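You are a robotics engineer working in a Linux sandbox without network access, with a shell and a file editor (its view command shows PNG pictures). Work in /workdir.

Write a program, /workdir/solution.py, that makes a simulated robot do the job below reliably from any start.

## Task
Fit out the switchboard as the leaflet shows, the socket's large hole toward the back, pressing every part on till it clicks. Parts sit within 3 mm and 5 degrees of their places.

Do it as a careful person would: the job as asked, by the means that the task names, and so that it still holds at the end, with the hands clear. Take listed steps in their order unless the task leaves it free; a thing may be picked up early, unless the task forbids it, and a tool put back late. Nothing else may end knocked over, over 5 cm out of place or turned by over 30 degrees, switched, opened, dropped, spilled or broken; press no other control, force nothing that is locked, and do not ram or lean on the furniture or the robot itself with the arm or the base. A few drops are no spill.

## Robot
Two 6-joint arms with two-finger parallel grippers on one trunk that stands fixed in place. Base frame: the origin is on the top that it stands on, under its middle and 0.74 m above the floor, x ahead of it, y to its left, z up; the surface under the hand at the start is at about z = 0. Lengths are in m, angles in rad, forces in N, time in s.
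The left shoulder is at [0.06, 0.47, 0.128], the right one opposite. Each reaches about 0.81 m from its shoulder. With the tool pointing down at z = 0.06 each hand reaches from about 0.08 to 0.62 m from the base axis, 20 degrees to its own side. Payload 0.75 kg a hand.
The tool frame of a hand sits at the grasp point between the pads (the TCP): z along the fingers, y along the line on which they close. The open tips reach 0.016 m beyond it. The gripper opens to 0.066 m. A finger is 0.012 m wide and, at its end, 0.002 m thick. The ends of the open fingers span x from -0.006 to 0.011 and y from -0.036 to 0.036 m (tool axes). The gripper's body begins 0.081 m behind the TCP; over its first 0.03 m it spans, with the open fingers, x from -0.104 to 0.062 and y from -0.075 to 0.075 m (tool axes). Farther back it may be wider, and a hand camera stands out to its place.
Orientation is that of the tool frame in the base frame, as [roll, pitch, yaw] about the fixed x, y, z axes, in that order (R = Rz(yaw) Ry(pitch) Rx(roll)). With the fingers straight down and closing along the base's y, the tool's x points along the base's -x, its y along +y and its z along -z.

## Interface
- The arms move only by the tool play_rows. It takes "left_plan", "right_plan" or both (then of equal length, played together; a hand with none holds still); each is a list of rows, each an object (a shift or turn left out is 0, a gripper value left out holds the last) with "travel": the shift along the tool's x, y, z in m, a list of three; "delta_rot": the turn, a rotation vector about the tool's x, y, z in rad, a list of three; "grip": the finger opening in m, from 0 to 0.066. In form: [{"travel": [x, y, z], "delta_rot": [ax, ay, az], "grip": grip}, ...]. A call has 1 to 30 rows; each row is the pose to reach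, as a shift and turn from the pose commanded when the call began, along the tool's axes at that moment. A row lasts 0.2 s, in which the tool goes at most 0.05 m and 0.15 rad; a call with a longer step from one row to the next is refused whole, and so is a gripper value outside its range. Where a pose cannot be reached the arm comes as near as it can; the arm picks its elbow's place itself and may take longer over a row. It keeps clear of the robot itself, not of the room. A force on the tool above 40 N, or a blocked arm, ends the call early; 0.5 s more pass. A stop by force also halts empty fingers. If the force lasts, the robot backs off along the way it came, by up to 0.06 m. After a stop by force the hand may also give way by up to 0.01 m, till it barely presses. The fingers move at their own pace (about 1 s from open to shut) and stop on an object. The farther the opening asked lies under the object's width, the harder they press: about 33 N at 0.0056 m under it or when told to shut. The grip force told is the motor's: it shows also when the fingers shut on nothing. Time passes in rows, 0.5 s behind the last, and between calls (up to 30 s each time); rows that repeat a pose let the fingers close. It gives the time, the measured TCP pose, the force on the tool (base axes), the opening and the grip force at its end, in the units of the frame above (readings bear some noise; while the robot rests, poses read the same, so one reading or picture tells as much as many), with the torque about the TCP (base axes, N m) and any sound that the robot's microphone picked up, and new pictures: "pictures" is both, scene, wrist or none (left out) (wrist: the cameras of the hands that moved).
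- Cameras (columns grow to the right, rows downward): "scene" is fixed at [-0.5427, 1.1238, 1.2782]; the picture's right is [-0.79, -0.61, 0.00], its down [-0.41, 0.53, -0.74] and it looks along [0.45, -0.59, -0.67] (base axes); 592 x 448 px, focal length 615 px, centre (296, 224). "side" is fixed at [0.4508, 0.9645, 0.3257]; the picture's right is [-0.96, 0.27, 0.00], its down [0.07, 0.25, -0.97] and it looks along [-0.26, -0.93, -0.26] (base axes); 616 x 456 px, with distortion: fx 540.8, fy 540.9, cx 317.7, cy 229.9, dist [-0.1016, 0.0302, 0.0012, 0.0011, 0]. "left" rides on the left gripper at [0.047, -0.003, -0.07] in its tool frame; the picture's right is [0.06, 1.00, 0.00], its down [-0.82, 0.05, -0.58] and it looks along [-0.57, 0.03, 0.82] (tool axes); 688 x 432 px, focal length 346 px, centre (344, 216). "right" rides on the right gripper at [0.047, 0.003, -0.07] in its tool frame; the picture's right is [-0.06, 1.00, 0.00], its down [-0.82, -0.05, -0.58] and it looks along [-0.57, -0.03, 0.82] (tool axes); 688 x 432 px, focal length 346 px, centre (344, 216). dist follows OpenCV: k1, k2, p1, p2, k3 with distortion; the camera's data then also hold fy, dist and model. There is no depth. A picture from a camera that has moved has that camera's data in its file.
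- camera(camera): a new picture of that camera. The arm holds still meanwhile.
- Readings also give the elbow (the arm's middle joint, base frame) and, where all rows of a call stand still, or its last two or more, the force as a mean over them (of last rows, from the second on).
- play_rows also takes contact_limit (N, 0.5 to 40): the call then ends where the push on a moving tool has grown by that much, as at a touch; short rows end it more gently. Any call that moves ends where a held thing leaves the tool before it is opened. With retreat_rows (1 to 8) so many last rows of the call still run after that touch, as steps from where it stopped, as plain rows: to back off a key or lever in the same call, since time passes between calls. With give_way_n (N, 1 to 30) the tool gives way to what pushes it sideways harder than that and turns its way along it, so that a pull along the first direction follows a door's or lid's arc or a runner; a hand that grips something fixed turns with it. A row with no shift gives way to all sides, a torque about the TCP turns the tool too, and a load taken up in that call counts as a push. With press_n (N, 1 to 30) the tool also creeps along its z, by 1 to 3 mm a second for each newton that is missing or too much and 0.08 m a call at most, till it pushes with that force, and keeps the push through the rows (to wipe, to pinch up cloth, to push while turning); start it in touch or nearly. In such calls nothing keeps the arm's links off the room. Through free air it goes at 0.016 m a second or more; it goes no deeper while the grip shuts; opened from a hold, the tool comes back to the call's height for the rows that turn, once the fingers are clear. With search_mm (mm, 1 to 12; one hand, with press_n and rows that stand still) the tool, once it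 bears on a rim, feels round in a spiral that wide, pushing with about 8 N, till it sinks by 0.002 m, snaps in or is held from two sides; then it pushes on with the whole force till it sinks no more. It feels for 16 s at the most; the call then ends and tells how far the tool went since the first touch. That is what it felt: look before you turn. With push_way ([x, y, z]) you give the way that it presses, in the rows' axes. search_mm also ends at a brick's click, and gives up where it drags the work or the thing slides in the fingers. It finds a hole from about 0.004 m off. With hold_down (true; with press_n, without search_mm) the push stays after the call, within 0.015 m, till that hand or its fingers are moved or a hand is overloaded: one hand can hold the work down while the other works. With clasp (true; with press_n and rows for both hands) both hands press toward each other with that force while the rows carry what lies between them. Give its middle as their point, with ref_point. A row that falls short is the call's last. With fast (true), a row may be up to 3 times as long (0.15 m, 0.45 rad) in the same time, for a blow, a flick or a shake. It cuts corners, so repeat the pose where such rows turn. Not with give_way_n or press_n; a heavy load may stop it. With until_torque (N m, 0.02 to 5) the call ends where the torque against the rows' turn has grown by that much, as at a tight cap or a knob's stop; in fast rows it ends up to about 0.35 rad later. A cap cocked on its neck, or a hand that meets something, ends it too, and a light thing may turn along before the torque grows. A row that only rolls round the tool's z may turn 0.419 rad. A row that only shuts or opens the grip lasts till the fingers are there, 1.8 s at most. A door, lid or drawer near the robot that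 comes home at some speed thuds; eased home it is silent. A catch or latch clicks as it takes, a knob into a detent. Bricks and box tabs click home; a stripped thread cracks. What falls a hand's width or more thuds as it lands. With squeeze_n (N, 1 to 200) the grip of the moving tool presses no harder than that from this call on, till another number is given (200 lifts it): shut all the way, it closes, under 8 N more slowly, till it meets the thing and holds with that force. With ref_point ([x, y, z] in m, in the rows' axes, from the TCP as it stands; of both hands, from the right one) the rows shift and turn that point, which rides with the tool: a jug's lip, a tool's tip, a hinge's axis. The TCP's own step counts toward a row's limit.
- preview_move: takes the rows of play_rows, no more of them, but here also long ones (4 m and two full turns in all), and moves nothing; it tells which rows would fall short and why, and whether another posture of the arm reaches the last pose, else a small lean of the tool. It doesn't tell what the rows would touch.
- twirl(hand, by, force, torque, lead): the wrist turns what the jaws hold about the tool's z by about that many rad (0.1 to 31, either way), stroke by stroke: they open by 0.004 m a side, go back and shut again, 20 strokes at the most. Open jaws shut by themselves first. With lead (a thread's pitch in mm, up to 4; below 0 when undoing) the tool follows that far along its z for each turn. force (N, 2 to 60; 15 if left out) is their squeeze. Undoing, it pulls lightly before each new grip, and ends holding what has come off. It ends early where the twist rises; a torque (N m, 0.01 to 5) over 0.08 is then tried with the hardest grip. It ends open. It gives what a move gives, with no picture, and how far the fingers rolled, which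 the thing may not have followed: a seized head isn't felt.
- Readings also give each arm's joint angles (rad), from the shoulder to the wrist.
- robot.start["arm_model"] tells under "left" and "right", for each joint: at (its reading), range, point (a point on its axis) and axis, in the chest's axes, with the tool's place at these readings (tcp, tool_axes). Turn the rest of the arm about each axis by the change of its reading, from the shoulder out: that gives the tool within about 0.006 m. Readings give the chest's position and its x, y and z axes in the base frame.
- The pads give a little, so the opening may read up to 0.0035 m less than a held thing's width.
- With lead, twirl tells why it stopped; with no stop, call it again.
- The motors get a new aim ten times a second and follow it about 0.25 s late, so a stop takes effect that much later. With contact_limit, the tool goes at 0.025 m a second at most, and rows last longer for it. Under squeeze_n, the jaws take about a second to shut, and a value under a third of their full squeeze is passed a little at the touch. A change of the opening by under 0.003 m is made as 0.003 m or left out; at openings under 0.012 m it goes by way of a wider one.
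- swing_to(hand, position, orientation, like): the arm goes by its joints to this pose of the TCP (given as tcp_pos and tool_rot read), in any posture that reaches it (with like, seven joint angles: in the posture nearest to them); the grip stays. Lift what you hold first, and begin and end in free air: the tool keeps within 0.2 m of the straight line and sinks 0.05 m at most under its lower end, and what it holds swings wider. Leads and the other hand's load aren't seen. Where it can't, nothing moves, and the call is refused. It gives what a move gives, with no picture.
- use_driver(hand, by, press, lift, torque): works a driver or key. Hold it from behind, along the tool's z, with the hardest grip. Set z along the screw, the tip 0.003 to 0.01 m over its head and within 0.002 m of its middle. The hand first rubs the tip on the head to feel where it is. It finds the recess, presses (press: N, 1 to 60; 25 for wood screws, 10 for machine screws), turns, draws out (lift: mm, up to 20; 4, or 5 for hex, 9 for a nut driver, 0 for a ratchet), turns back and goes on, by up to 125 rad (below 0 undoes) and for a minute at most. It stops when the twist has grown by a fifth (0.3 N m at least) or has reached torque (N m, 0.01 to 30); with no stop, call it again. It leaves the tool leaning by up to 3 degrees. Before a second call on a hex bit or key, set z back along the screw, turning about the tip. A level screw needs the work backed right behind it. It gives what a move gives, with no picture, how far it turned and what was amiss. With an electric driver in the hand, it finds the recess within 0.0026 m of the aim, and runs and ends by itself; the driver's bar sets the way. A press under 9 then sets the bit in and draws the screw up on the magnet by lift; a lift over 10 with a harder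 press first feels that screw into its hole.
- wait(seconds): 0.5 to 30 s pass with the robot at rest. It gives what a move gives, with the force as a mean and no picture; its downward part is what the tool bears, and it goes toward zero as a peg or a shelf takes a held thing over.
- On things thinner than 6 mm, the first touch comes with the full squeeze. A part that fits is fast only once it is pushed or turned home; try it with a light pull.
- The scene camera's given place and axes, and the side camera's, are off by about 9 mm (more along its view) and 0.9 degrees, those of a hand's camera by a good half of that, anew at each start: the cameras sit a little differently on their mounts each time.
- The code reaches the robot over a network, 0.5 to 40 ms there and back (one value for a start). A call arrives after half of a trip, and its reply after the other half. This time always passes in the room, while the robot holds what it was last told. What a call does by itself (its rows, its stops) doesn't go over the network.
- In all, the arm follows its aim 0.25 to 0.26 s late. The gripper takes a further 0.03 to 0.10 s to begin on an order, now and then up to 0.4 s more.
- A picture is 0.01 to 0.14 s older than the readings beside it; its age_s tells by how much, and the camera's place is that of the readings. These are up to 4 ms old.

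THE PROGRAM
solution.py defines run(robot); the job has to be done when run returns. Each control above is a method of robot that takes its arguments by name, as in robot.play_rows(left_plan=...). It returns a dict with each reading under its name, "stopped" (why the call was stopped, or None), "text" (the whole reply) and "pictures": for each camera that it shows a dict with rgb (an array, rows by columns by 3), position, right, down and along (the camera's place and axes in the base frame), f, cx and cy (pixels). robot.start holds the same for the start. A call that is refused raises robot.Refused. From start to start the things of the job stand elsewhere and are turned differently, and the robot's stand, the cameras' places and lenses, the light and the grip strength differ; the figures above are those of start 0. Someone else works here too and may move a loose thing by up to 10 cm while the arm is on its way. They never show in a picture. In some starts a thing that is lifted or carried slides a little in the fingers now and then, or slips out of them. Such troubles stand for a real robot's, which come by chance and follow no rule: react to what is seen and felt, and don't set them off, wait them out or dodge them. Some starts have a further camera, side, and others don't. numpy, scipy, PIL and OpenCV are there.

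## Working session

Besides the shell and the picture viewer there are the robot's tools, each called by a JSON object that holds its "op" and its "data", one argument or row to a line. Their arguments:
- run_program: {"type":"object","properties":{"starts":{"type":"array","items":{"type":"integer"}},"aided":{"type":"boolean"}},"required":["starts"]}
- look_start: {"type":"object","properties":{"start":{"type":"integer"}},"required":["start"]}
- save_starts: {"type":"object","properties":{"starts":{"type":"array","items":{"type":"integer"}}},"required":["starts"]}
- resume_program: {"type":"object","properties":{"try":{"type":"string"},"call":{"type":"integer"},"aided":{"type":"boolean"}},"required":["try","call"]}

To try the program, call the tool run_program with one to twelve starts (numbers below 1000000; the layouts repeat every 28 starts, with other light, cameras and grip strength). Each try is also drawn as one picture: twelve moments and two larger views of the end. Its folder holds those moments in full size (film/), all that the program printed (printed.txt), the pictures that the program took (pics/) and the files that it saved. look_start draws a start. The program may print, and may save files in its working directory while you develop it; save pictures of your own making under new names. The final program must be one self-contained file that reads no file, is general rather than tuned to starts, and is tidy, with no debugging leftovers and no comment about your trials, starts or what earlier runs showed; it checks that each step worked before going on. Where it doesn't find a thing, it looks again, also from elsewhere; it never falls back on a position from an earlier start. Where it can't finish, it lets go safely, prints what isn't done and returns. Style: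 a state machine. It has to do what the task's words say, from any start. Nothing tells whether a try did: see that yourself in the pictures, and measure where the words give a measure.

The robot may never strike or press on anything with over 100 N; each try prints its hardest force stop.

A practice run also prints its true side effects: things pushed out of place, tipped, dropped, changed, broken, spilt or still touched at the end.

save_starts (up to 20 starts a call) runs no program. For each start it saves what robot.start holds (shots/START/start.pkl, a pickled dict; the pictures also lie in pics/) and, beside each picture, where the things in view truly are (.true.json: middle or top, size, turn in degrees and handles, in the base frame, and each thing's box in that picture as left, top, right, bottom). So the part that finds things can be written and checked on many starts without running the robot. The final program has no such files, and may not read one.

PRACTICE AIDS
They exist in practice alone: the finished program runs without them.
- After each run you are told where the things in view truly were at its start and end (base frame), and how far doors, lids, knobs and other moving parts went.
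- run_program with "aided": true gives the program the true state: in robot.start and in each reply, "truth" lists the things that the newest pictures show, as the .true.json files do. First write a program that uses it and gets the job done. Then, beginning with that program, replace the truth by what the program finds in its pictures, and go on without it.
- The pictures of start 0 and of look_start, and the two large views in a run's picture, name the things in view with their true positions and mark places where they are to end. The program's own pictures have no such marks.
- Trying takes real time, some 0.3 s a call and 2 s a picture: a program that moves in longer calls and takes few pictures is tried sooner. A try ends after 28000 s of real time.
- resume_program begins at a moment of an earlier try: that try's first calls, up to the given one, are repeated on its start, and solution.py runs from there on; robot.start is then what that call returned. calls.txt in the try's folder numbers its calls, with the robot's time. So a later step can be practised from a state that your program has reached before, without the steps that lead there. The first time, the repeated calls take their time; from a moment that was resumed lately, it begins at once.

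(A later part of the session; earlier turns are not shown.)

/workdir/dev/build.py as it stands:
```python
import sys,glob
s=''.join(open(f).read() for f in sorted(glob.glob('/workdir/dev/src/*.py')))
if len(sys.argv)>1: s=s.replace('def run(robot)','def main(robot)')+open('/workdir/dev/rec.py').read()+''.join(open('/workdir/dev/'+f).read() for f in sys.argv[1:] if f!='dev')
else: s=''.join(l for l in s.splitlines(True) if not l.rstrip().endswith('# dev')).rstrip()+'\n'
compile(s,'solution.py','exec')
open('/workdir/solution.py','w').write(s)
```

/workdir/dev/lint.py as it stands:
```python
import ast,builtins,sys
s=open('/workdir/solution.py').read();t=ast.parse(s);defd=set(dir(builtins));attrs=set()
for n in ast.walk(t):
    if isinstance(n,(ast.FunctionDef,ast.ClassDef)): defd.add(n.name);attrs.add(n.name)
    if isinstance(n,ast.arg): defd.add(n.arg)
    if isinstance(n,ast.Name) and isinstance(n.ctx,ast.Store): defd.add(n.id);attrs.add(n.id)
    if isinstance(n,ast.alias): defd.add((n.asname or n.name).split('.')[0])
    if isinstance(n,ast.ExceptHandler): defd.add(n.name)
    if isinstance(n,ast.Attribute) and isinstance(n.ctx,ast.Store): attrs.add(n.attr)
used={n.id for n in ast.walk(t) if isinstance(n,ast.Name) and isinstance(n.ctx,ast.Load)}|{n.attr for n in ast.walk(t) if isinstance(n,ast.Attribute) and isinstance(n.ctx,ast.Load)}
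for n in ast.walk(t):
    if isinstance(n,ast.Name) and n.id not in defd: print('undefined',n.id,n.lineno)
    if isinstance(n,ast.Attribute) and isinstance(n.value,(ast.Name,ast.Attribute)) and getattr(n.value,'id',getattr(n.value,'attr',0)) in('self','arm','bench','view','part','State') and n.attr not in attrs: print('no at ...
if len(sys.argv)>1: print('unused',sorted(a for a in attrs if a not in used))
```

{"op": "run_program", "data": {
  "starts": [66,67,68,69,70,71,72,73,74,75],
  "aided": true
}}

```text
start 66: the program ran to its end; ended at 1606 s after 874 calls; force stops 0; side effects: none; picture: runs/029_start66/film.png
truly, at the start (base frame, m): switchboard box middle [0.293, 0.007, 0.019], turned -90.0 degrees; red main switch middle [0.23, 0.331, 0.017], turned -59.0 degrees; black fuse base middle [0.384, -0.203, 0.019], turned 171.0 degrees; orange neon indicator middle [0.253, 0.203, 0.02], turned -90.0 degrees; white switch module middle [0.253, -0.137, 0.02], turned -90.0 degrees; grey fan regulator middle [0.191, -0.411, 0.018], turned -135.0 degrees; three pin socket module middle [0.253, 0.267, 0.019], turned -90.0 degrees; white switch module middle [0.282, 0.391, 0.017], turned -86.0 degrees; white switch module middle [0.348, 0.155, 0.02], turned -90.0 degrees; white switch module middle [0.401, -0.146, 0.015], turned -34.0 degrees; green bell push middle [0.253, -0.188, 0.021], turned -90.0 degrees; china fuse carrier middle [0.253, 0.153, 0.017], turned -90.0 degrees; black regulator knob middle [0.133, -0.302, 0.008], turned 34.0 degrees; gold cover frame middle [0.35, 0.297, 0.011], turned -90.0 degrees; gold cover frame middle [0.338, -0.389, 0.01], turned -92.0 degrees; left module board middle [0.303, 0.267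, 0.003], turned -90.0 degrees
truly, at the end (base frame, m): switchboard box middle [0.293, 0.007, 0.019], turned -90.0 degrees; red main switch middle [0.331, 0.063, 0.037], turned 90.0 degrees; black fuse base middle [0.331, 0.041, 0.036], turned -90.0 degrees; orange neon indicator middle [0.331, 0.018, 0.037], turned 90.0 degrees; white switch module middle [0.331, -0.004, 0.037], turned -90.0 degrees; grey fan regulator middle [0.331, -0.038, 0.041], turned -90.0 degrees; three pin socket module middle [0.255, 0.052, 0.036], turned -90.0 degrees; white switch module middle [0.255, 0.018, 0.037], turned -90.0 degrees; white switch module middle [0.255, -0.004, 0.037], turned -90.0 degrees; white switch module middle [0.255, -0.027, 0.037], turned 90.0 degrees; green bell push middle [0.255, -0.049, 0.038], turned -90.0 degrees; china fuse carrier middle [0.331, 0.041, 0.052], turned 90.0 degrees; black regulator knob middle [0.331, -0.038, 0.056], turned -106.0 degrees; gold cover frame middle [0.255, 0.007, 0.043], turned 90.0 degrees; gold cover frame middle [0.331, 0.007, 0.043], turned 90.0 degrees; left module board middle [0.303, 0.267, 0.003], turned -90.0 degrees
step 1: the views of the box do not agree
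step 5: the right arm was stopped
step 5: the fingers did not close on the regulator as they should
step 14: the frame does not lie as it seemed to
the switchboard is fitted out

start 67: the program ran to its end; ended at 1163 s after 706 calls; force stops 0; side effects: none; picture: runs/029_start67/film.png
truly, at the start (base frame, m): switchboard box middle [0.293, 0.007, 0.019], turned -90.0 degrees; red main switch middle [0.28, 0.371, 0.017], turned -15.0 degrees; black fuse base middle [0.387, -0.204, 0.019], turned -3.0 degrees; orange neon indicator middle [0.253, 0.203, 0.02], turned -90.0 degrees; white switch module middle [0.253, -0.137, 0.02], turned -90.0 degrees; grey fan regulator middle [0.134, -0.347, 0.018], turned 29.0 degrees; three pin socket module middle [0.253, 0.267, 0.019], turned -90.0 degrees; white switch module middle [0.213, 0.378, 0.016], turned -154.0 degrees; white switch module middle [0.348, 0.155, 0.02], turned -90.0 degrees; white switch module middle [0.348, -0.141, 0.02], turned -90.0 degrees; green bell push middle [0.253, -0.188, 0.021], turned -90.0 degrees; china fuse carrier middle [0.253, 0.153, 0.017], turned -90.0 degrees; black regulator knob middle [0.111, -0.283, 0.008], turned 180.0 degrees; gold cover frame middle [0.39, 0.388, 0.008], turned 98.0 degrees; gold cover frame middle [0.376, -0.346, 0.009], turned 88.0 degrees; left module board middle [0.303, 0.267, 0.003], turned -90.0 degrees
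truly, at the end (base frame, m): switchboard box middle [0.292, 0.008, 0.019], turned -91.0 degrees; red main switch middle [0.331, 0.064, 0.038], turned 90.0 degrees; black fuse base middle [0.331, 0.041, 0.036], turned 89.0 degrees; orange neon indicator middle [0.331, 0.019, 0.037], turned 89.0 degrees; white switch module middle [0.33, -0.004, 0.038], turned 90.0 degrees; grey fan regulator middle [0.33, -0.038, 0.041], turned -90.0 degrees; three pin socket module middle [0.255, 0.053, 0.036], turned -90.0 degrees; white switch module middle [0.254, -0.026, 0.038], turned -90.0 degrees; white switch module middle [0.254, 0.019, 0.037], turned -91.0 degrees; white switch module middle [0.254, -0.003, 0.037], turned -91.0 degrees; green bell push middle [0.254, -0.048, 0.038], turned -90.0 degrees; china fuse carrier middle [0.331, 0.041, 0.051], turned 89.0 degrees; black regulator knob middle [0.33, -0.038, 0.056], turned 9.0 degrees; gold cover frame middle [0.254, 0.008, 0.043], turned 90.0 degrees; gold cover frame middle [0.33, 0.007, 0.043], turned -91.0 degrees; left module board middle [0.303, 0.267, 0.003], turned -90.0 degrees
step 9: the switch does not lie as it seemed to
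step 9: the switch is not where it was seen
the switchboard is fitted out

start 68: the program ran to its end; ended at 1184 s after 711 calls; force stops 0; side effects: none; picture: runs/029_start68/film.png
truly, at the start (base frame, m): switchboard box middle [0.293, -0.093, 0.019], turned -90.0 degrees; red main switch middle [0.253, 0.231, 0.02], turned -90.0 degrees; black fuse base middle [0.286, -0.339, 0.019], turned -171.0 degrees; orange neon indicator middle [0.253, 0.103, 0.02], turned -90.0 degrees; white switch module middle [0.208, -0.346, 0.015], turned -148.0 degrees; grey fan regulator middle [0.198, -0.424, 0.021], turned -32.0 degrees; three pin socket module middle [0.253, 0.167, 0.019], turned -90.0 degrees; white switch module middle [0.253, 0.283, 0.02], turned -90.0 degrees; white switch module middle [0.348, 0.055, 0.02], turned -90.0 degrees; white switch module middle [0.348, -0.241, 0.02], turned -90.0 degrees; green bell push middle [0.253, -0.288, 0.021], turned -90.0 degrees; china fuse carrier middle [0.253, 0.053, 0.017], turned -90.0 degrees; black regulator knob middle [0.298, -0.497, 0.011], turned 4.0 degrees; gold cover frame middle [0.35, 0.197, 0.011], turned -90.0 degrees; gold cover frame middle [0.35, -0.383, 0.011], turned -90.0 degrees; left module board middle [0.303, 0.167, 0.003], turned -90.0 degrees
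truly, at the end (base frame, m): switchboard box middle [0.293, -0.093, 0.019], turned -90.0 degrees; red main switch middle [0.331, -0.037, 0.037], turned 90.0 degrees; black fuse base middle [0.331, -0.059, 0.036], turned -90.0 degrees; orange neon indicator middle [0.331, -0.082, 0.038], turned -90.0 degrees; white switch module middle [0.255, -0.127, 0.038], turned -90.0 degrees; grey fan regulator middle [0.331, -0.138, 0.041], turned 90.0 degrees; three pin socket module middle [0.255, -0.048, 0.036], turned -90.0 degrees; white switch module middle [0.255, -0.082, 0.037], turned 90.0 degrees; white switch module middle [0.255, -0.104, 0.037], turned -90.0 degrees; white switch module middle [0.331, -0.104, 0.037], turned 90.0 degrees; green bell push middle [0.255, -0.149, 0.038], turned -90.0 degrees; china fuse carrier middle [0.331, -0.059, 0.052], turned -90.0 degrees; black regulator knob middle [0.331, -0.138, 0.056], turned 97.0 degrees; gold cover frame middle [0.255, -0.093, 0.043], turned 90.0 degrees; gold cover frame middle [0.331, -0.093, 0.043], turned -90.0 degrees; right module board middle [0.303, -0.353, 0.003], turned -90.0 degrees
step 1: the views of the box do not agree
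the switchboard is fitted out

start 69: the program ran to its end; ended at 1060 s after 666 calls; force stops 0; side effects: none; picture: runs/029_start69/film.png
truly, at the start (base frame, m): switchboard box middle [0.292, -0.044, 0.019], turned -90.0 degrees; red main switch middle [0.309, 0.365, 0.015], turned 125.0 degrees; black fuse base middle [0.254, -0.29, 0.019], turned -90.0 degrees; orange neon indicator middle [0.251, 0.152, 0.02], turned -90.0 degrees; white switch module middle [0.254, -0.188, 0.02], turned -90.0 degrees; grey fan regulator middle [0.272, -0.437, 0.024], turned -144.0 degrees; three pin socket module middle [0.251, 0.216, 0.019], turned -90.0 degrees; white switch module middle [0.219, 0.298, 0.017], turned -136.0 degrees; white switch module middle [0.346, 0.104, 0.02], turned -90.0 degrees; white switch module middle [0.349, -0.192, 0.02], turned -90.0 degrees; green bell push middle [0.254, -0.239, 0.021], turned -90.0 degrees; china fuse carrier middle [0.251, 0.102, 0.017], turned -90.0 degrees; black regulator knob middle [0.137, -0.33, 0.008], turned 169.0 degrees; gold cover frame middle [0.347, 0.246, 0.011], turned -90.0 degrees; gold cover frame middle [0.372, -0.398, 0.01], turned 84.0 degrees; right module board middle [0.304, -0.304, 0.003], turned -90.0 degrees
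truly, at the end (base frame, m): switchboard box middle [0.292, -0.044, 0.019], turned -90.0 degrees; red main switch middle [0.33, 0.012, 0.037], turned -89.0 degrees; black fuse base middle [0.33, -0.01, 0.036], turned 90.0 degrees; orange neon indicator middle [0.331, -0.033, 0.037], turned 91.0 degrees; white switch module middle [0.254, -0.078, 0.037], turned -89.0 degrees; grey fan regulator middle [0.331, -0.089, 0.041], turned -90.0 degrees; three pin socket module middle [0.254, 0.001, 0.036], turned -90.0 degrees; white switch module middle [0.255, -0.033, 0.037], turned 90.0 degrees; white switch module middle [0.255, -0.056, 0.037], turned 90.0 degrees; white switch module middle [0.33, -0.055, 0.037], turned -90.0 degrees; green bell push middle [0.255, -0.101, 0.038], turned -90.0 degrees; china fuse carrier middle [0.33, -0.01, 0.051], turned 90.0 degrees; black regulator knob middle [0.331, -0.089, 0.056], turned 15.0 degrees; gold cover frame middle [0.254, -0.044, 0.043], turned -89.0 degrees; gold cover frame middle [0.33, -0.044, 0.043], turned 90.0 degrees; right module board middle [0.303, -0.304, 0.003], turned -90.0 degrees
the switchboard is fitted out

start 70: the program ran to its end; ended at 1045 s after 639 calls; force stops 0; side effects: none; picture: runs/029_start70/film.png
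truly, at the start (base frame, m): switchboard box middle [0.293, 0.007, 0.019], turned -90.0 degrees; red main switch middle [0.253, 0.331, 0.02], turned -90.0 degrees; black fuse base middle [0.359, -0.288, 0.019], turned 1.0 degrees; orange neon indicator middle [0.253, 0.203, 0.02], turned -90.0 degrees; white switch module middle [0.253, -0.137, 0.02], turned -90.0 degrees; grey fan regulator middle [0.221, -0.343, 0.024], turned -134.0 degrees; three pin socket module middle [0.253, 0.267, 0.019], turned -90.0 degrees; white switch module middle [0.24, 0.408, 0.016], turned 71.0 degrees; white switch module middle [0.348, 0.155, 0.02], turned -90.0 degrees; white switch module middle [0.397, -0.145, 0.015], turned -22.0 degrees; green bell push middle [0.253, -0.188, 0.021], turned -90.0 degrees; china fuse carrier middle [0.253, 0.153, 0.017], turned -90.0 degrees; black regulator knob middle [0.187, -0.41, 0.008], turned 157.0 degrees; gold cover frame middle [0.35, 0.297, 0.011], turned -90.0 degrees; gold cover frame middle [0.357, -0.402, 0.009], turned -28.0 degrees; right module board middle [0.303, -0.253, 0.003], turned -90.0 degrees
truly, at the end (base frame, m): switchboard box middle [0.293, 0.007, 0.019], turned -90.0 degrees; red main switch middle [0.331, 0.063, 0.037], turned -90.0 degrees; black fuse base middle [0.331, 0.041, 0.036], turned -90.0 degrees; orange neon indicator middle [0.331, 0.018, 0.037], turned 90.0 degrees; white switch module middle [0.331, -0.004, 0.037], turned 90.0 degrees; grey fan regulator middle [0.331, -0.038, 0.041], turned 90.0 degrees; three pin socket module middle [0.255, 0.052, 0.036], turned -90.0 degrees; white switch module middle [0.255, 0.018, 0.037], turned -90.0 degrees; white switch module middle [0.255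, -0.004, 0.037], turned -90.0 degrees; white switch module middle [0.255, -0.027, 0.038], turned -90.0 degrees; green bell push middle [0.255, -0.049, 0.038], turned -90.0 degrees; china fuse carrier middle [0.332, 0.041, 0.051], turned 90.0 degrees; black regulator knob middle [0.331, -0.038, 0.056], turned 55.0 degrees; gold cover frame middle [0.255, 0.007, 0.043], turned -90.0 degrees; gold cover frame middle [0.331, 0.007, 0.043], turned -90.0 degrees; left module board middle [0.303, 0.267, 0.003], turned -90.0 degrees
the switchboard is fitted out

start 71: the program ran to its end; ended at 1158 s after 703 calls; force stops 0; side effects: none; picture: runs/029_start71/film.png
truly, at the start (base frame, m): switchboard box middle [0.243, 0.007, 0.019], turned -90.0 degrees; red main switch middle [0.175, 0.334, 0.017], turned 19.0 degrees; black fuse base middle [0.203, -0.239, 0.019], turned -90.0 degrees; orange neon indicator middle [0.203, 0.203, 0.02], turned -90.0 degrees; white switch module middle [0.203, -0.137, 0.02], turned -90.0 degrees; grey fan regulator middle [0.174, -0.384, 0.024], turned 73.0 degrees; three pin socket module middle [0.203, 0.267, 0.019], turned -90.0 degrees; white switch module middle [0.222, 0.417, 0.013], turned 71.0 degrees; white switch module middle [0.298, 0.155, 0.02], turned -90.0 degrees; white switch module middle [0.298, -0.141, 0.02], turned -90.0 degrees; green bell push middle [0.279, -0.307, 0.017], turned -24.0 degrees; china fuse carrier middle [0.203, 0.153, 0.017], turned -90.0 degrees; black regulator knob middle [0.113, -0.271, 0.008], turned 157.0 degrees; gold cover frame middle [0.314, 0.414, 0.009], turned 98.0 degrees; gold cover frame middle [0.309, -0.402, 0.008], turned 7.0 degrees;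 switchboard leaflet middle [0.492, 0.073, 0.133], turned -92.0 degrees
truly, at the end (base frame, m): switchboard box middle [0.243, 0.007, 0.019], turned -90.0 degrees; red main switch middle [0.281, 0.063, 0.037], turned 90.0 degrees; black fuse base middle [0.281, 0.041, 0.036], turned 90.0 degrees; orange neon indicator middle [0.281, 0.018, 0.037], turned -90.0 degrees; white switch module middle [0.205, -0.027, 0.037], turned -90.0 degrees; grey fan regulator middle [0.281, -0.038, 0.041], turned -90.0 degrees; three pin socket module middle [0.205, 0.052, 0.036], turned -90.0 degrees; white switch module middle [0.205, 0.018, 0.038], turned 90.0 degrees; white switch module middle [0.205, -0.004, 0.037], turned -90.0 degrees; white switch module middle [0.281, -0.004, 0.037], turned -90.0 degrees; green bell push middle [0.205, -0.049, 0.038], turned -90.0 degrees; china fuse carrier middle [0.281, 0.041, 0.052], turned -90.0 degrees; black regulator knob middle [0.281, -0.038, 0.056], turned -7.0 degrees; gold cover frame middle [0.205, 0.007, 0.043], turned 90.0 degrees; gold cover frame middle [0.281, 0.007, 0.043], turned 90.0 degrees; left module board middle [0.253, 0.267, 0.003], turned -90.0 degrees
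the switchboard is fitted out

start 72: the program ran to its end; ended at 1333 s after 759 calls; force stops 0; side effects: none; picture: runs/029_start72/film.png
truly, at the start (base frame, m): switchboard box middle [0.293, 0.007, 0.019], turned -90.0 degrees; red main switch middle [0.273, 0.327, 0.017], turned 101.0 degrees; black fuse base middle [0.253, -0.239, 0.019], turned -90.0 degrees; orange neon indicator middle [0.253, 0.203, 0.02], turned -90.0 degrees; white switch module middle [0.253, -0.137, 0.02], turned -90.0 degrees; grey fan regulator middle [0.25, -0.416, 0.018], turned -14.0 degrees; three pin socket module middle [0.253, 0.267, 0.019], turned -90.0 degrees; white switch module middle [0.233, 0.391, 0.017], turned -100.0 degrees; white switch module middle [0.348, 0.155, 0.02], turned -90.0 degrees; white switch module middle [0.4, -0.172, 0.015], turned -29.0 degrees; green bell push middle [0.402, -0.232, 0.015], turned -26.0 degrees; china fuse carrier middle [0.253, 0.153, 0.017], turned -90.0 degrees; black regulator knob middle [0.171, -0.403, 0.008], turned -81.0 degrees; gold cover frame middle [0.35, 0.297, 0.011], turned -90.0 degrees; gold cover frame middle [0.399, -0.34, 0.01], turned 0.0 degrees; right module board middle [0.303, -0.253, 0.003], turned -90.0 degrees
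truly, at the end (base frame, m): switchboard box middle [0.293, 0.007, 0.019], turned -90.0 degrees; red main switch middle [0.331, 0.063, 0.037], turned -90.0 degrees; black fuse base middle [0.331, 0.041, 0.036], turned 90.0 degrees; orange neon indicator middle [0.331, 0.018, 0.038], turned 90.0 degrees; white switch module middle [0.331, -0.004, 0.037], turned 90.0 degrees; grey fan regulator middle [0.331, -0.038, 0.041], turned -90.0 degrees; three pin socket module middle [0.255, 0.052, 0.036], turned -90.0 degrees; white switch module middle [0.255, 0.019, 0.038], turned 90.0 degrees; white switch module middle [0.255, -0.004, 0.037], turned 90.0 degrees; white switch module middle [0.255, -0.026, 0.037], turned -90.0 degrees; green bell push middle [0.255, -0.049, 0.038], turned -90.0 degrees; china fuse carrier middle [0.331, 0.041, 0.051], turned 90.0 degrees; black regulator knob middle [0.331, -0.038, 0.056], turned 80.0 degrees; gold cover frame middle [0.255, 0.007, 0.043], turned 90.0 degrees; gold cover frame middle [0.331, 0.007, 0.043], turned 90.0 degrees; left module board middle [0.303, 0.267, 0.003], turned -90.0 degrees
step 9: the switch does not lie as it seemed to
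step 9: the switch is not where it was seen
the switchboard is fitted out

start 73: the program ran to its end; ended at 1199 s after 735 calls; force stops 0; side effects: none; picture: runs/029_start73/film.png
truly, at the start (base frame, m): switchboard box middle [0.297, 0.016, 0.019], turned -90.0 degrees; red main switch middle [0.231, 0.346, 0.017], turned -39.0 degrees; black fuse base middle [0.257, -0.229, 0.019], turned -90.0 degrees; orange neon indicator middle [0.258, 0.213, 0.02], turned -90.0 degrees; white switch module middle [0.257, -0.127, 0.02], turned -90.0 degrees; grey fan regulator middle [0.106, -0.266, 0.018], turned 91.0 degrees; three pin socket module middle [0.289, 0.352, 0.019], turned -96.0 degrees; white switch module middle [0.284, 0.409, 0.017], turned -93.0 degrees; white switch module middle [0.353, 0.164, 0.02], turned -90.0 degrees; white switch module middle [0.352, -0.132, 0.02], turned -90.0 degrees; green bell push middle [0.257, -0.178, 0.021], turned -90.0 degrees; china fuse carrier middle [0.258, 0.163, 0.017], turned -90.0 degrees; black regulator knob middle [0.126, -0.352, 0.008], turned -162.0 degrees; gold cover frame middle [0.355, 0.306, 0.011], turned -90.0 degrees; gold cover frame middle [0.353, -0.274, 0.011], turned -90.0 degrees; right module board middle [0.307, -0.244, 0.003], turned -90.0 degrees
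truly, at the end (base frame, m): switchboard box middle [0.297, 0.016, 0.019], turned -90.0 degrees; red main switch middle [0.335, 0.073, 0.037], turned -90.0 degrees; black fuse base middle [0.335, 0.05, 0.036], turned 90.0 degrees; orange neon indicator middle [0.335, 0.027, 0.037], turned 90.0 degrees; white switch module middle [0.259, -0.017, 0.037], turned -90.0 degrees; grey fan regulator middle [0.335, -0.029, 0.041], turned -90.0 degrees; three pin socket module middle [0.259, 0.061, 0.036], turned -90.0 degrees; white switch module middle [0.259, 0.028, 0.037], turned -90.0 degrees; white switch module middle [0.259, 0.005, 0.037], turned -90.0 degrees; white switch module middle [0.335, 0.005, 0.037], turned -90.0 degrees; green bell push middle [0.259, -0.04, 0.038], turned -90.0 degrees; china fuse carrier middle [0.336, 0.05, 0.051], turned -90.0 degrees; black regulator knob middle [0.335, -0.029, 0.056], turned -31.0 degrees; gold cover frame middle [0.259, 0.016, 0.043], turned -90.0 degrees; gold cover frame middle [0.335, 0.016, 0.043], turned 90.0 degrees; left module board middle [0.308, 0.276, 0.003], turned -90.0 degrees
step 13: the right arm was stopped
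the switchboard is fitted out

start 74: the program ran to its end; ended at 1059 s after 641 calls; force stops 0; side effects: none; picture: runs/029_start74/film.png
truly, at the start (base frame, m): switchboard box middle [0.293, 0.007, 0.019], turned -90.0 degrees; red main switch middle [0.253, 0.331, 0.02], turned -90.0 degrees; black fuse base middle [0.253, -0.239, 0.019], turned -90.0 degrees; orange neon indicator middle [0.253, 0.203, 0.02], turned -90.0 degrees; white switch module middle [0.253, -0.137, 0.02], turned -90.0 degrees; grey fan regulator middle [0.185, -0.374, 0.018], turned 45.0 degrees; three pin socket module middle [0.253, 0.267, 0.019], turned -90.0 degrees; white switch module middle [0.253, 0.383, 0.02], turned -90.0 degrees; white switch module middle [0.348, 0.155, 0.02], turned -90.0 degrees; white switch module middle [0.404, -0.145, 0.014], turned -13.0 degrees; green bell push middle [0.253, -0.188, 0.021], turned -90.0 degrees; china fuse carrier middle [0.203, 0.393, 0.008], turned 177.0 degrees; black regulator knob middle [0.13, -0.268, 0.008], turned 138.0 degrees; gold cover frame middle [0.379, 0.389, 0.01], turned 16.0 degrees; gold cover frame middle [0.35, -0.283, 0.011], turned -90.0 degrees; left module board middle [0.303, 0.267, 0.003], turned -90.0 degrees
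truly, at the end (base frame, m): switchboard box middle [0.293, 0.007, 0.019], turned -90.0 degrees; red main switch middle [0.331, 0.063, 0.037], turned -90.0 degrees; black fuse base middle [0.331, 0.041, 0.036], turned 90.0 degrees; orange neon indicator middle [0.331, 0.018, 0.037], turned -90.0 degrees; white switch module middle [0.255, -0.027, 0.037], turned 90.0 degrees; grey fan regulator middle [0.331, -0.038, 0.041], turned -90.0 degrees; three pin socket module middle [0.255, 0.052, 0.036], turned -90.0 degrees; white switch module middle [0.255, 0.018, 0.037], turned -90.0 degrees; white switch module middle [0.255, -0.004, 0.037], turned -90.0 degrees; white switch module middle [0.331, -0.004, 0.037], turned 90.0 degrees; green bell push middle [0.255, -0.049, 0.038], turned -90.0 degrees; china fuse carrier middle [0.331, 0.041, 0.051], turned -89.0 degrees; black regulator knob middle [0.331, -0.038, 0.056], turned -35.0 degrees; gold cover frame middle [0.255, 0.007, 0.043], turned -90.0 degrees; gold cover frame middle [0.331, 0.007, 0.043], turned 90.0 degrees; left module board middle [0.304, 0.267, 0.003], turned -90.0 degrees
the switchboard is fitted out

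start 75: the program ran to its end; ended at 1158 s after 707 calls; force stops 0; side effects: none; picture: runs/029_start75/film.png
truly, at the start (base frame, m): switchboard box middle [0.293, 0.007, 0.019], turned -90.0 degrees; red main switch middle [0.313, 0.417, 0.014], turned 123.0 degrees; black fuse base middle [0.253, -0.239, 0.019], turned -90.0 degrees; orange neon indicator middle [0.253, 0.203, 0.02], turned -90.0 degrees; white switch module middle [0.253, -0.137, 0.02], turned -90.0 degrees; grey fan regulator middle [0.262, -0.346, 0.024], turned 78.0 degrees; three pin socket module middle [0.253, 0.267, 0.019], turned -90.0 degrees; white switch module middle [0.236, 0.393, 0.017], turned 1.0 degrees; white switch module middle [0.348, 0.155, 0.02], turned -90.0 degrees; white switch module middle [0.395, -0.175, 0.014], turned 0.0 degrees; green bell push middle [0.253, -0.188, 0.021], turned -90.0 degrees; china fuse carrier middle [0.253, 0.153, 0.017], turned -90.0 degrees; black regulator knob middle [0.153, -0.312, 0.008], turned -134.0 degrees; gold cover frame middle [0.35, 0.297, 0.011], turned -90.0 degrees; gold cover frame middle [0.39, -0.339, 0.01], turned -80.0 degrees; switchboard leaflet middle [0.555, 0.093, 0.133], turned -91.0 degrees
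truly, at the end (base frame, m): switchboard box middle [0.293, 0.007, 0.019], turned -90.0 degrees; red main switch middle [0.331, 0.063, 0.037], turned 90.0 degrees; black fuse base middle [0.331, 0.041, 0.036], turned 90.0 degrees; orange neon indicator middle [0.331, 0.018, 0.037], turned 90.0 degrees; white switch module middle [0.331, -0.004, 0.037], turned 90.0 degrees; grey fan regulator middle [0.331, -0.038, 0.041], turned 90.0 degrees; three pin socket module middle [0.255, 0.052, 0.036], turned -90.0 degrees; white switch module middle [0.255, 0.018, 0.037], turned -90.0 degrees; white switch module middle [0.255, -0.004, 0.037], turned -90.0 degrees; white switch module middle [0.255, -0.027, 0.037], turned -90.0 degrees; green bell push middle [0.255, -0.049, 0.038], turned -90.0 degrees; china fuse carrier middle [0.331, 0.041, 0.051], turned 90.0 degrees; black regulator knob middle [0.331, -0.038, 0.056], turned 89.0 degrees; gold cover frame middle [0.255, 0.007, 0.043], turned -90.0 degrees; gold cover frame middle [0.331, 0.007, 0.043], turned 90.0 degrees; left module board middle [0.303, 0.267, 0.003], turned -90.0 degrees
the switchboard is fitted out
```

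```bash
cd /workdir/runs; for s in 66 68; do grep -A1 "errors" 029_start$s/notes.txt | cut -c1-150; grep "   box \[" 029_start$s/notes.txt | head -12 | tr '\n' ' '; echo; done; for s in 66 73; do grep -B7 -A4 "TROUBLE the right\|TROUBLE the fingers\|TROUBLE the frame" 029_start$s/notes.txt | cut -c1-330; echo ------; done; grep -h -A1 "errors" 02[4-9]*/notes.txt | grep "]] " | awk '{printf "%.1f ", $NF}'
```

```text
[43]    errors [[ 19.9   2.4 -11.7 -74.2 -20.6  21.6   0.1   2.2   3. ]
 [ 25.3  -1.5  -3.8 -70.2 -23.7  10.2  -1.2   1.5   4.6]] 3.1362886599179927
--
[89]    errors [[ 19.8  -0.8 -10.9 -73.8 -21.3  21.    0.5   2.4   2.6]
 [ 25.2  -3.9  -5.3 -70.2 -24.8  11.4  -1.    2.7   4.9]] 2.9492266717842783
[17]    box [279.1  12.6  33. ] [19]    box [279.4   8.9  39.2] [21]    box [287.6   5.1  45.4] [23]    box [281.9  14.1  33.2] [25]    box [283.5  13.4  33.8] [27]    box [282.   15.7  31.1] [33]    box [307.3  -7.3  32.9] [35]    box [298.8 -10.5  21.6] [37]    box [287.8  -6.7  17.9] [39]    box [302.2  -3.9  29.5] [41]    box [301.1  -3.2  28. ] [43]    box [302.9  -2.7  31.6] 
[43]    errors [[  2.    2.6  -7.5 -49.3   1.5 -47.7  -0.6   2.2   2.2]
 [ 13.8  -1.   -7.8 -60.5 -41.2  94.2  -0.5   1.1   4.1]] 3.0718271554389887
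--
[87]    errors [[  4.    1.9  -7.9 -49.    2.7 -47.3  -0.2   1.6   2.9]
 [ 12.8  -2.6  -4.7 -60.2 -41.9  93.4  -0.7   1.3   4.6]] 1.1841801826566873
[18]    box [285.4 -90.7  33.1] [20]    box [282.5 -92.4  35.2] [22]    box [287.5 -93.3  40.7] [24]    box [285.7 -89.9  30.4] [26]    box [287.6 -91.8  33.7] [28]    box [284.8 -91.3  28. ] [33]    box [ 300.1 -121.1   32.1] [35]    box [ 289.8 -116.5   23.9] [37]    box [ 285.9 -111.5   24.3] [39]    box [ 301.4 -112.2   30.9] [41]    box [ 299.5 -107.7   30.3] [43]    box [ 303.  -108.    33.7] 
left_opening: 0.0657
left_gripper_force: 0.1
left_joint angles: [0.122, -0.262, 0.0, 1.813, 0.075, 1.611, 0.122]
left_elbow: [0.04, 0.472, 0.433]
right_tcp_pos: [0.3321, -0.0434, 0.1006]
right_tool_rot: [3.105, -0.188, 1.613]
right_wrist_force: [-
[334] TROUBLE the right arm was stopped
[334] == RECOVER 4 regulator right t=662 wall=899
[336]    LOST at [335.5 -39.5 107.2]
[336] == SEARCH 4 regulator right t=665 wall=902
[345]    loose frame(358,298 t0 0.49) socket(259,271 t3 0.78) frame(344,-383 t2 0.46) switch(408,-142 t87 0.82) switch(354,157 t16 0.80) switch(289,392 t84 0.65) bell(260,-186 t8 0.55) knob(136,-299 t14 0.72) carrier(258,155 t3 0.64)
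--
[356]    square 0.611 0.752 view 43 heading 106 | true regulator [-6.3 -2.4 -0.1] t39 y99
[356] == PLAN 4 regulator right t=0 wall=975
[356]    plan cost 25.6 (here 7.0, direct inf)
[357] == PICK 4 regulator right t=731 wall=983
[359]    second look [ 0.6 -0.5 -1.4  0.1 -1.5 -0.6] 0.61
[362]    at grasp [-1.3  0.3 -0.3  0.1  0.1  0.2] 50.2
[363]    width 36.5 44.2
[364] TROUBLE the fingers did not close on the regulator as they should
[364] == RECOVER 4 regulator right t=741 wall=995
[366] == CHOOSE 4 regulator right t=744 wall=998
[366] == INSPECT 4 regulator right t=744 wall=998
[369]    examine regulator t75 75763 0.85; regulator t75 49593 0.66;
--
[823] == INSPECT 13 frame right t=0 wall=1940
[828]    examine frame t12 214400 0.55; frame t0 475893 0.82;
[828]    close frame [356.6 300.2   9.6] tilt 0 share 0.52 met 0.82 | true frame [-6.6 -3.2  1.4] t0 y-90
[828] == PLAN 13 frame left t=0 wall=1949
[828]    plan cost 2.8 (here 0.6, direct 2.8)
[829] == PICK 13 frame left t=1537 wall=1950
[831]    second look [-0.5 -0.7  0.5 -0.4  0.3 -0.1] 0.60
[831] TROUBLE the frame does not lie as it seemed to
[831] == RECOVER 13 frame left t=0 wall=1953
[833] == CHOOSE 13 frame left t=1544 wall=1955
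[833] == INSPECT 13 frame left t=1544 wall=1955
[836]    examine frame t0 323484 0.86; frame t7 254036 0.83;
------
left_opening: 0.066
left_gripper_force: 0.2
left_joint angles: [0.136, -0.253, 0.0, 1.81, 0.038, 1.585, 0.18]
left_elbow: [0.043, 0.4719, 0.4331]
right_tcp_pos: [0.3551, -0.2632, 0.1091]
right_tool_rot: [3.135, -0.004, -1.667]
right_wrist_for
[645] TROUBLE the right arm was stopped
[645] == RECOVER 12 frame right t=1057 wall=1516
[647]    LOST at [ 355.4 -263.1  109.3]
[647] == SEARCH 12 frame right t=1060 wall=1518
[655]    loose frame(358,306 t0 0.52) frame(352,-272 t3 0.32)
------
2.0 1.3 4.0 2.1 2.5 1.9 1.2 1.1 1.3 1.2 1.5 2.5 1.1 1.0 2.5 0.9 1.3 1.1 1.3 1.5 1.5 1.4 1.8 2.8 1.6 1.5 1.2 2.1 1.4 1.3 2.6 1.1 1.6 1.7 1.5 1.2 1.0 1.1 1.5 1.6 1.0 1.9 1.1 1.4 1.0 3.1 2.9 1.3 3.1 1.2 2.9 2.1 1.8 2.1 2.0 2.0 1.2 
```

```bash
cd /workdir/dev; cp -r src src_029; python3 build.py; python3 lint.py u; grep -n "dev\b\|log(\|truth\|open(\|pickle\|start [0-9]\|run [0-9]" ../solution.py; cp ../solution.py final_029.py; md5sum ../solution.py
```

```text
unused ['_', '__init__', 'align', 'calibrate', 'choose', 'finish', 'insert', 'inspect', 'pick', 'plan', 'press', 'recover', 'search', 'search_box', 'survey', 'tamp', 'verify']
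267:    r, g, b = np.log(rgb + 12).transpose(2, 0, 1)
827:    light = np.log(np.mean([cv2.blur(view.rgb.max(2), (3, 3)) for view in views], axis=0) + 12)
4c2b7316e9173fffaacd4fb6989cb4ac  ../solution.py
```

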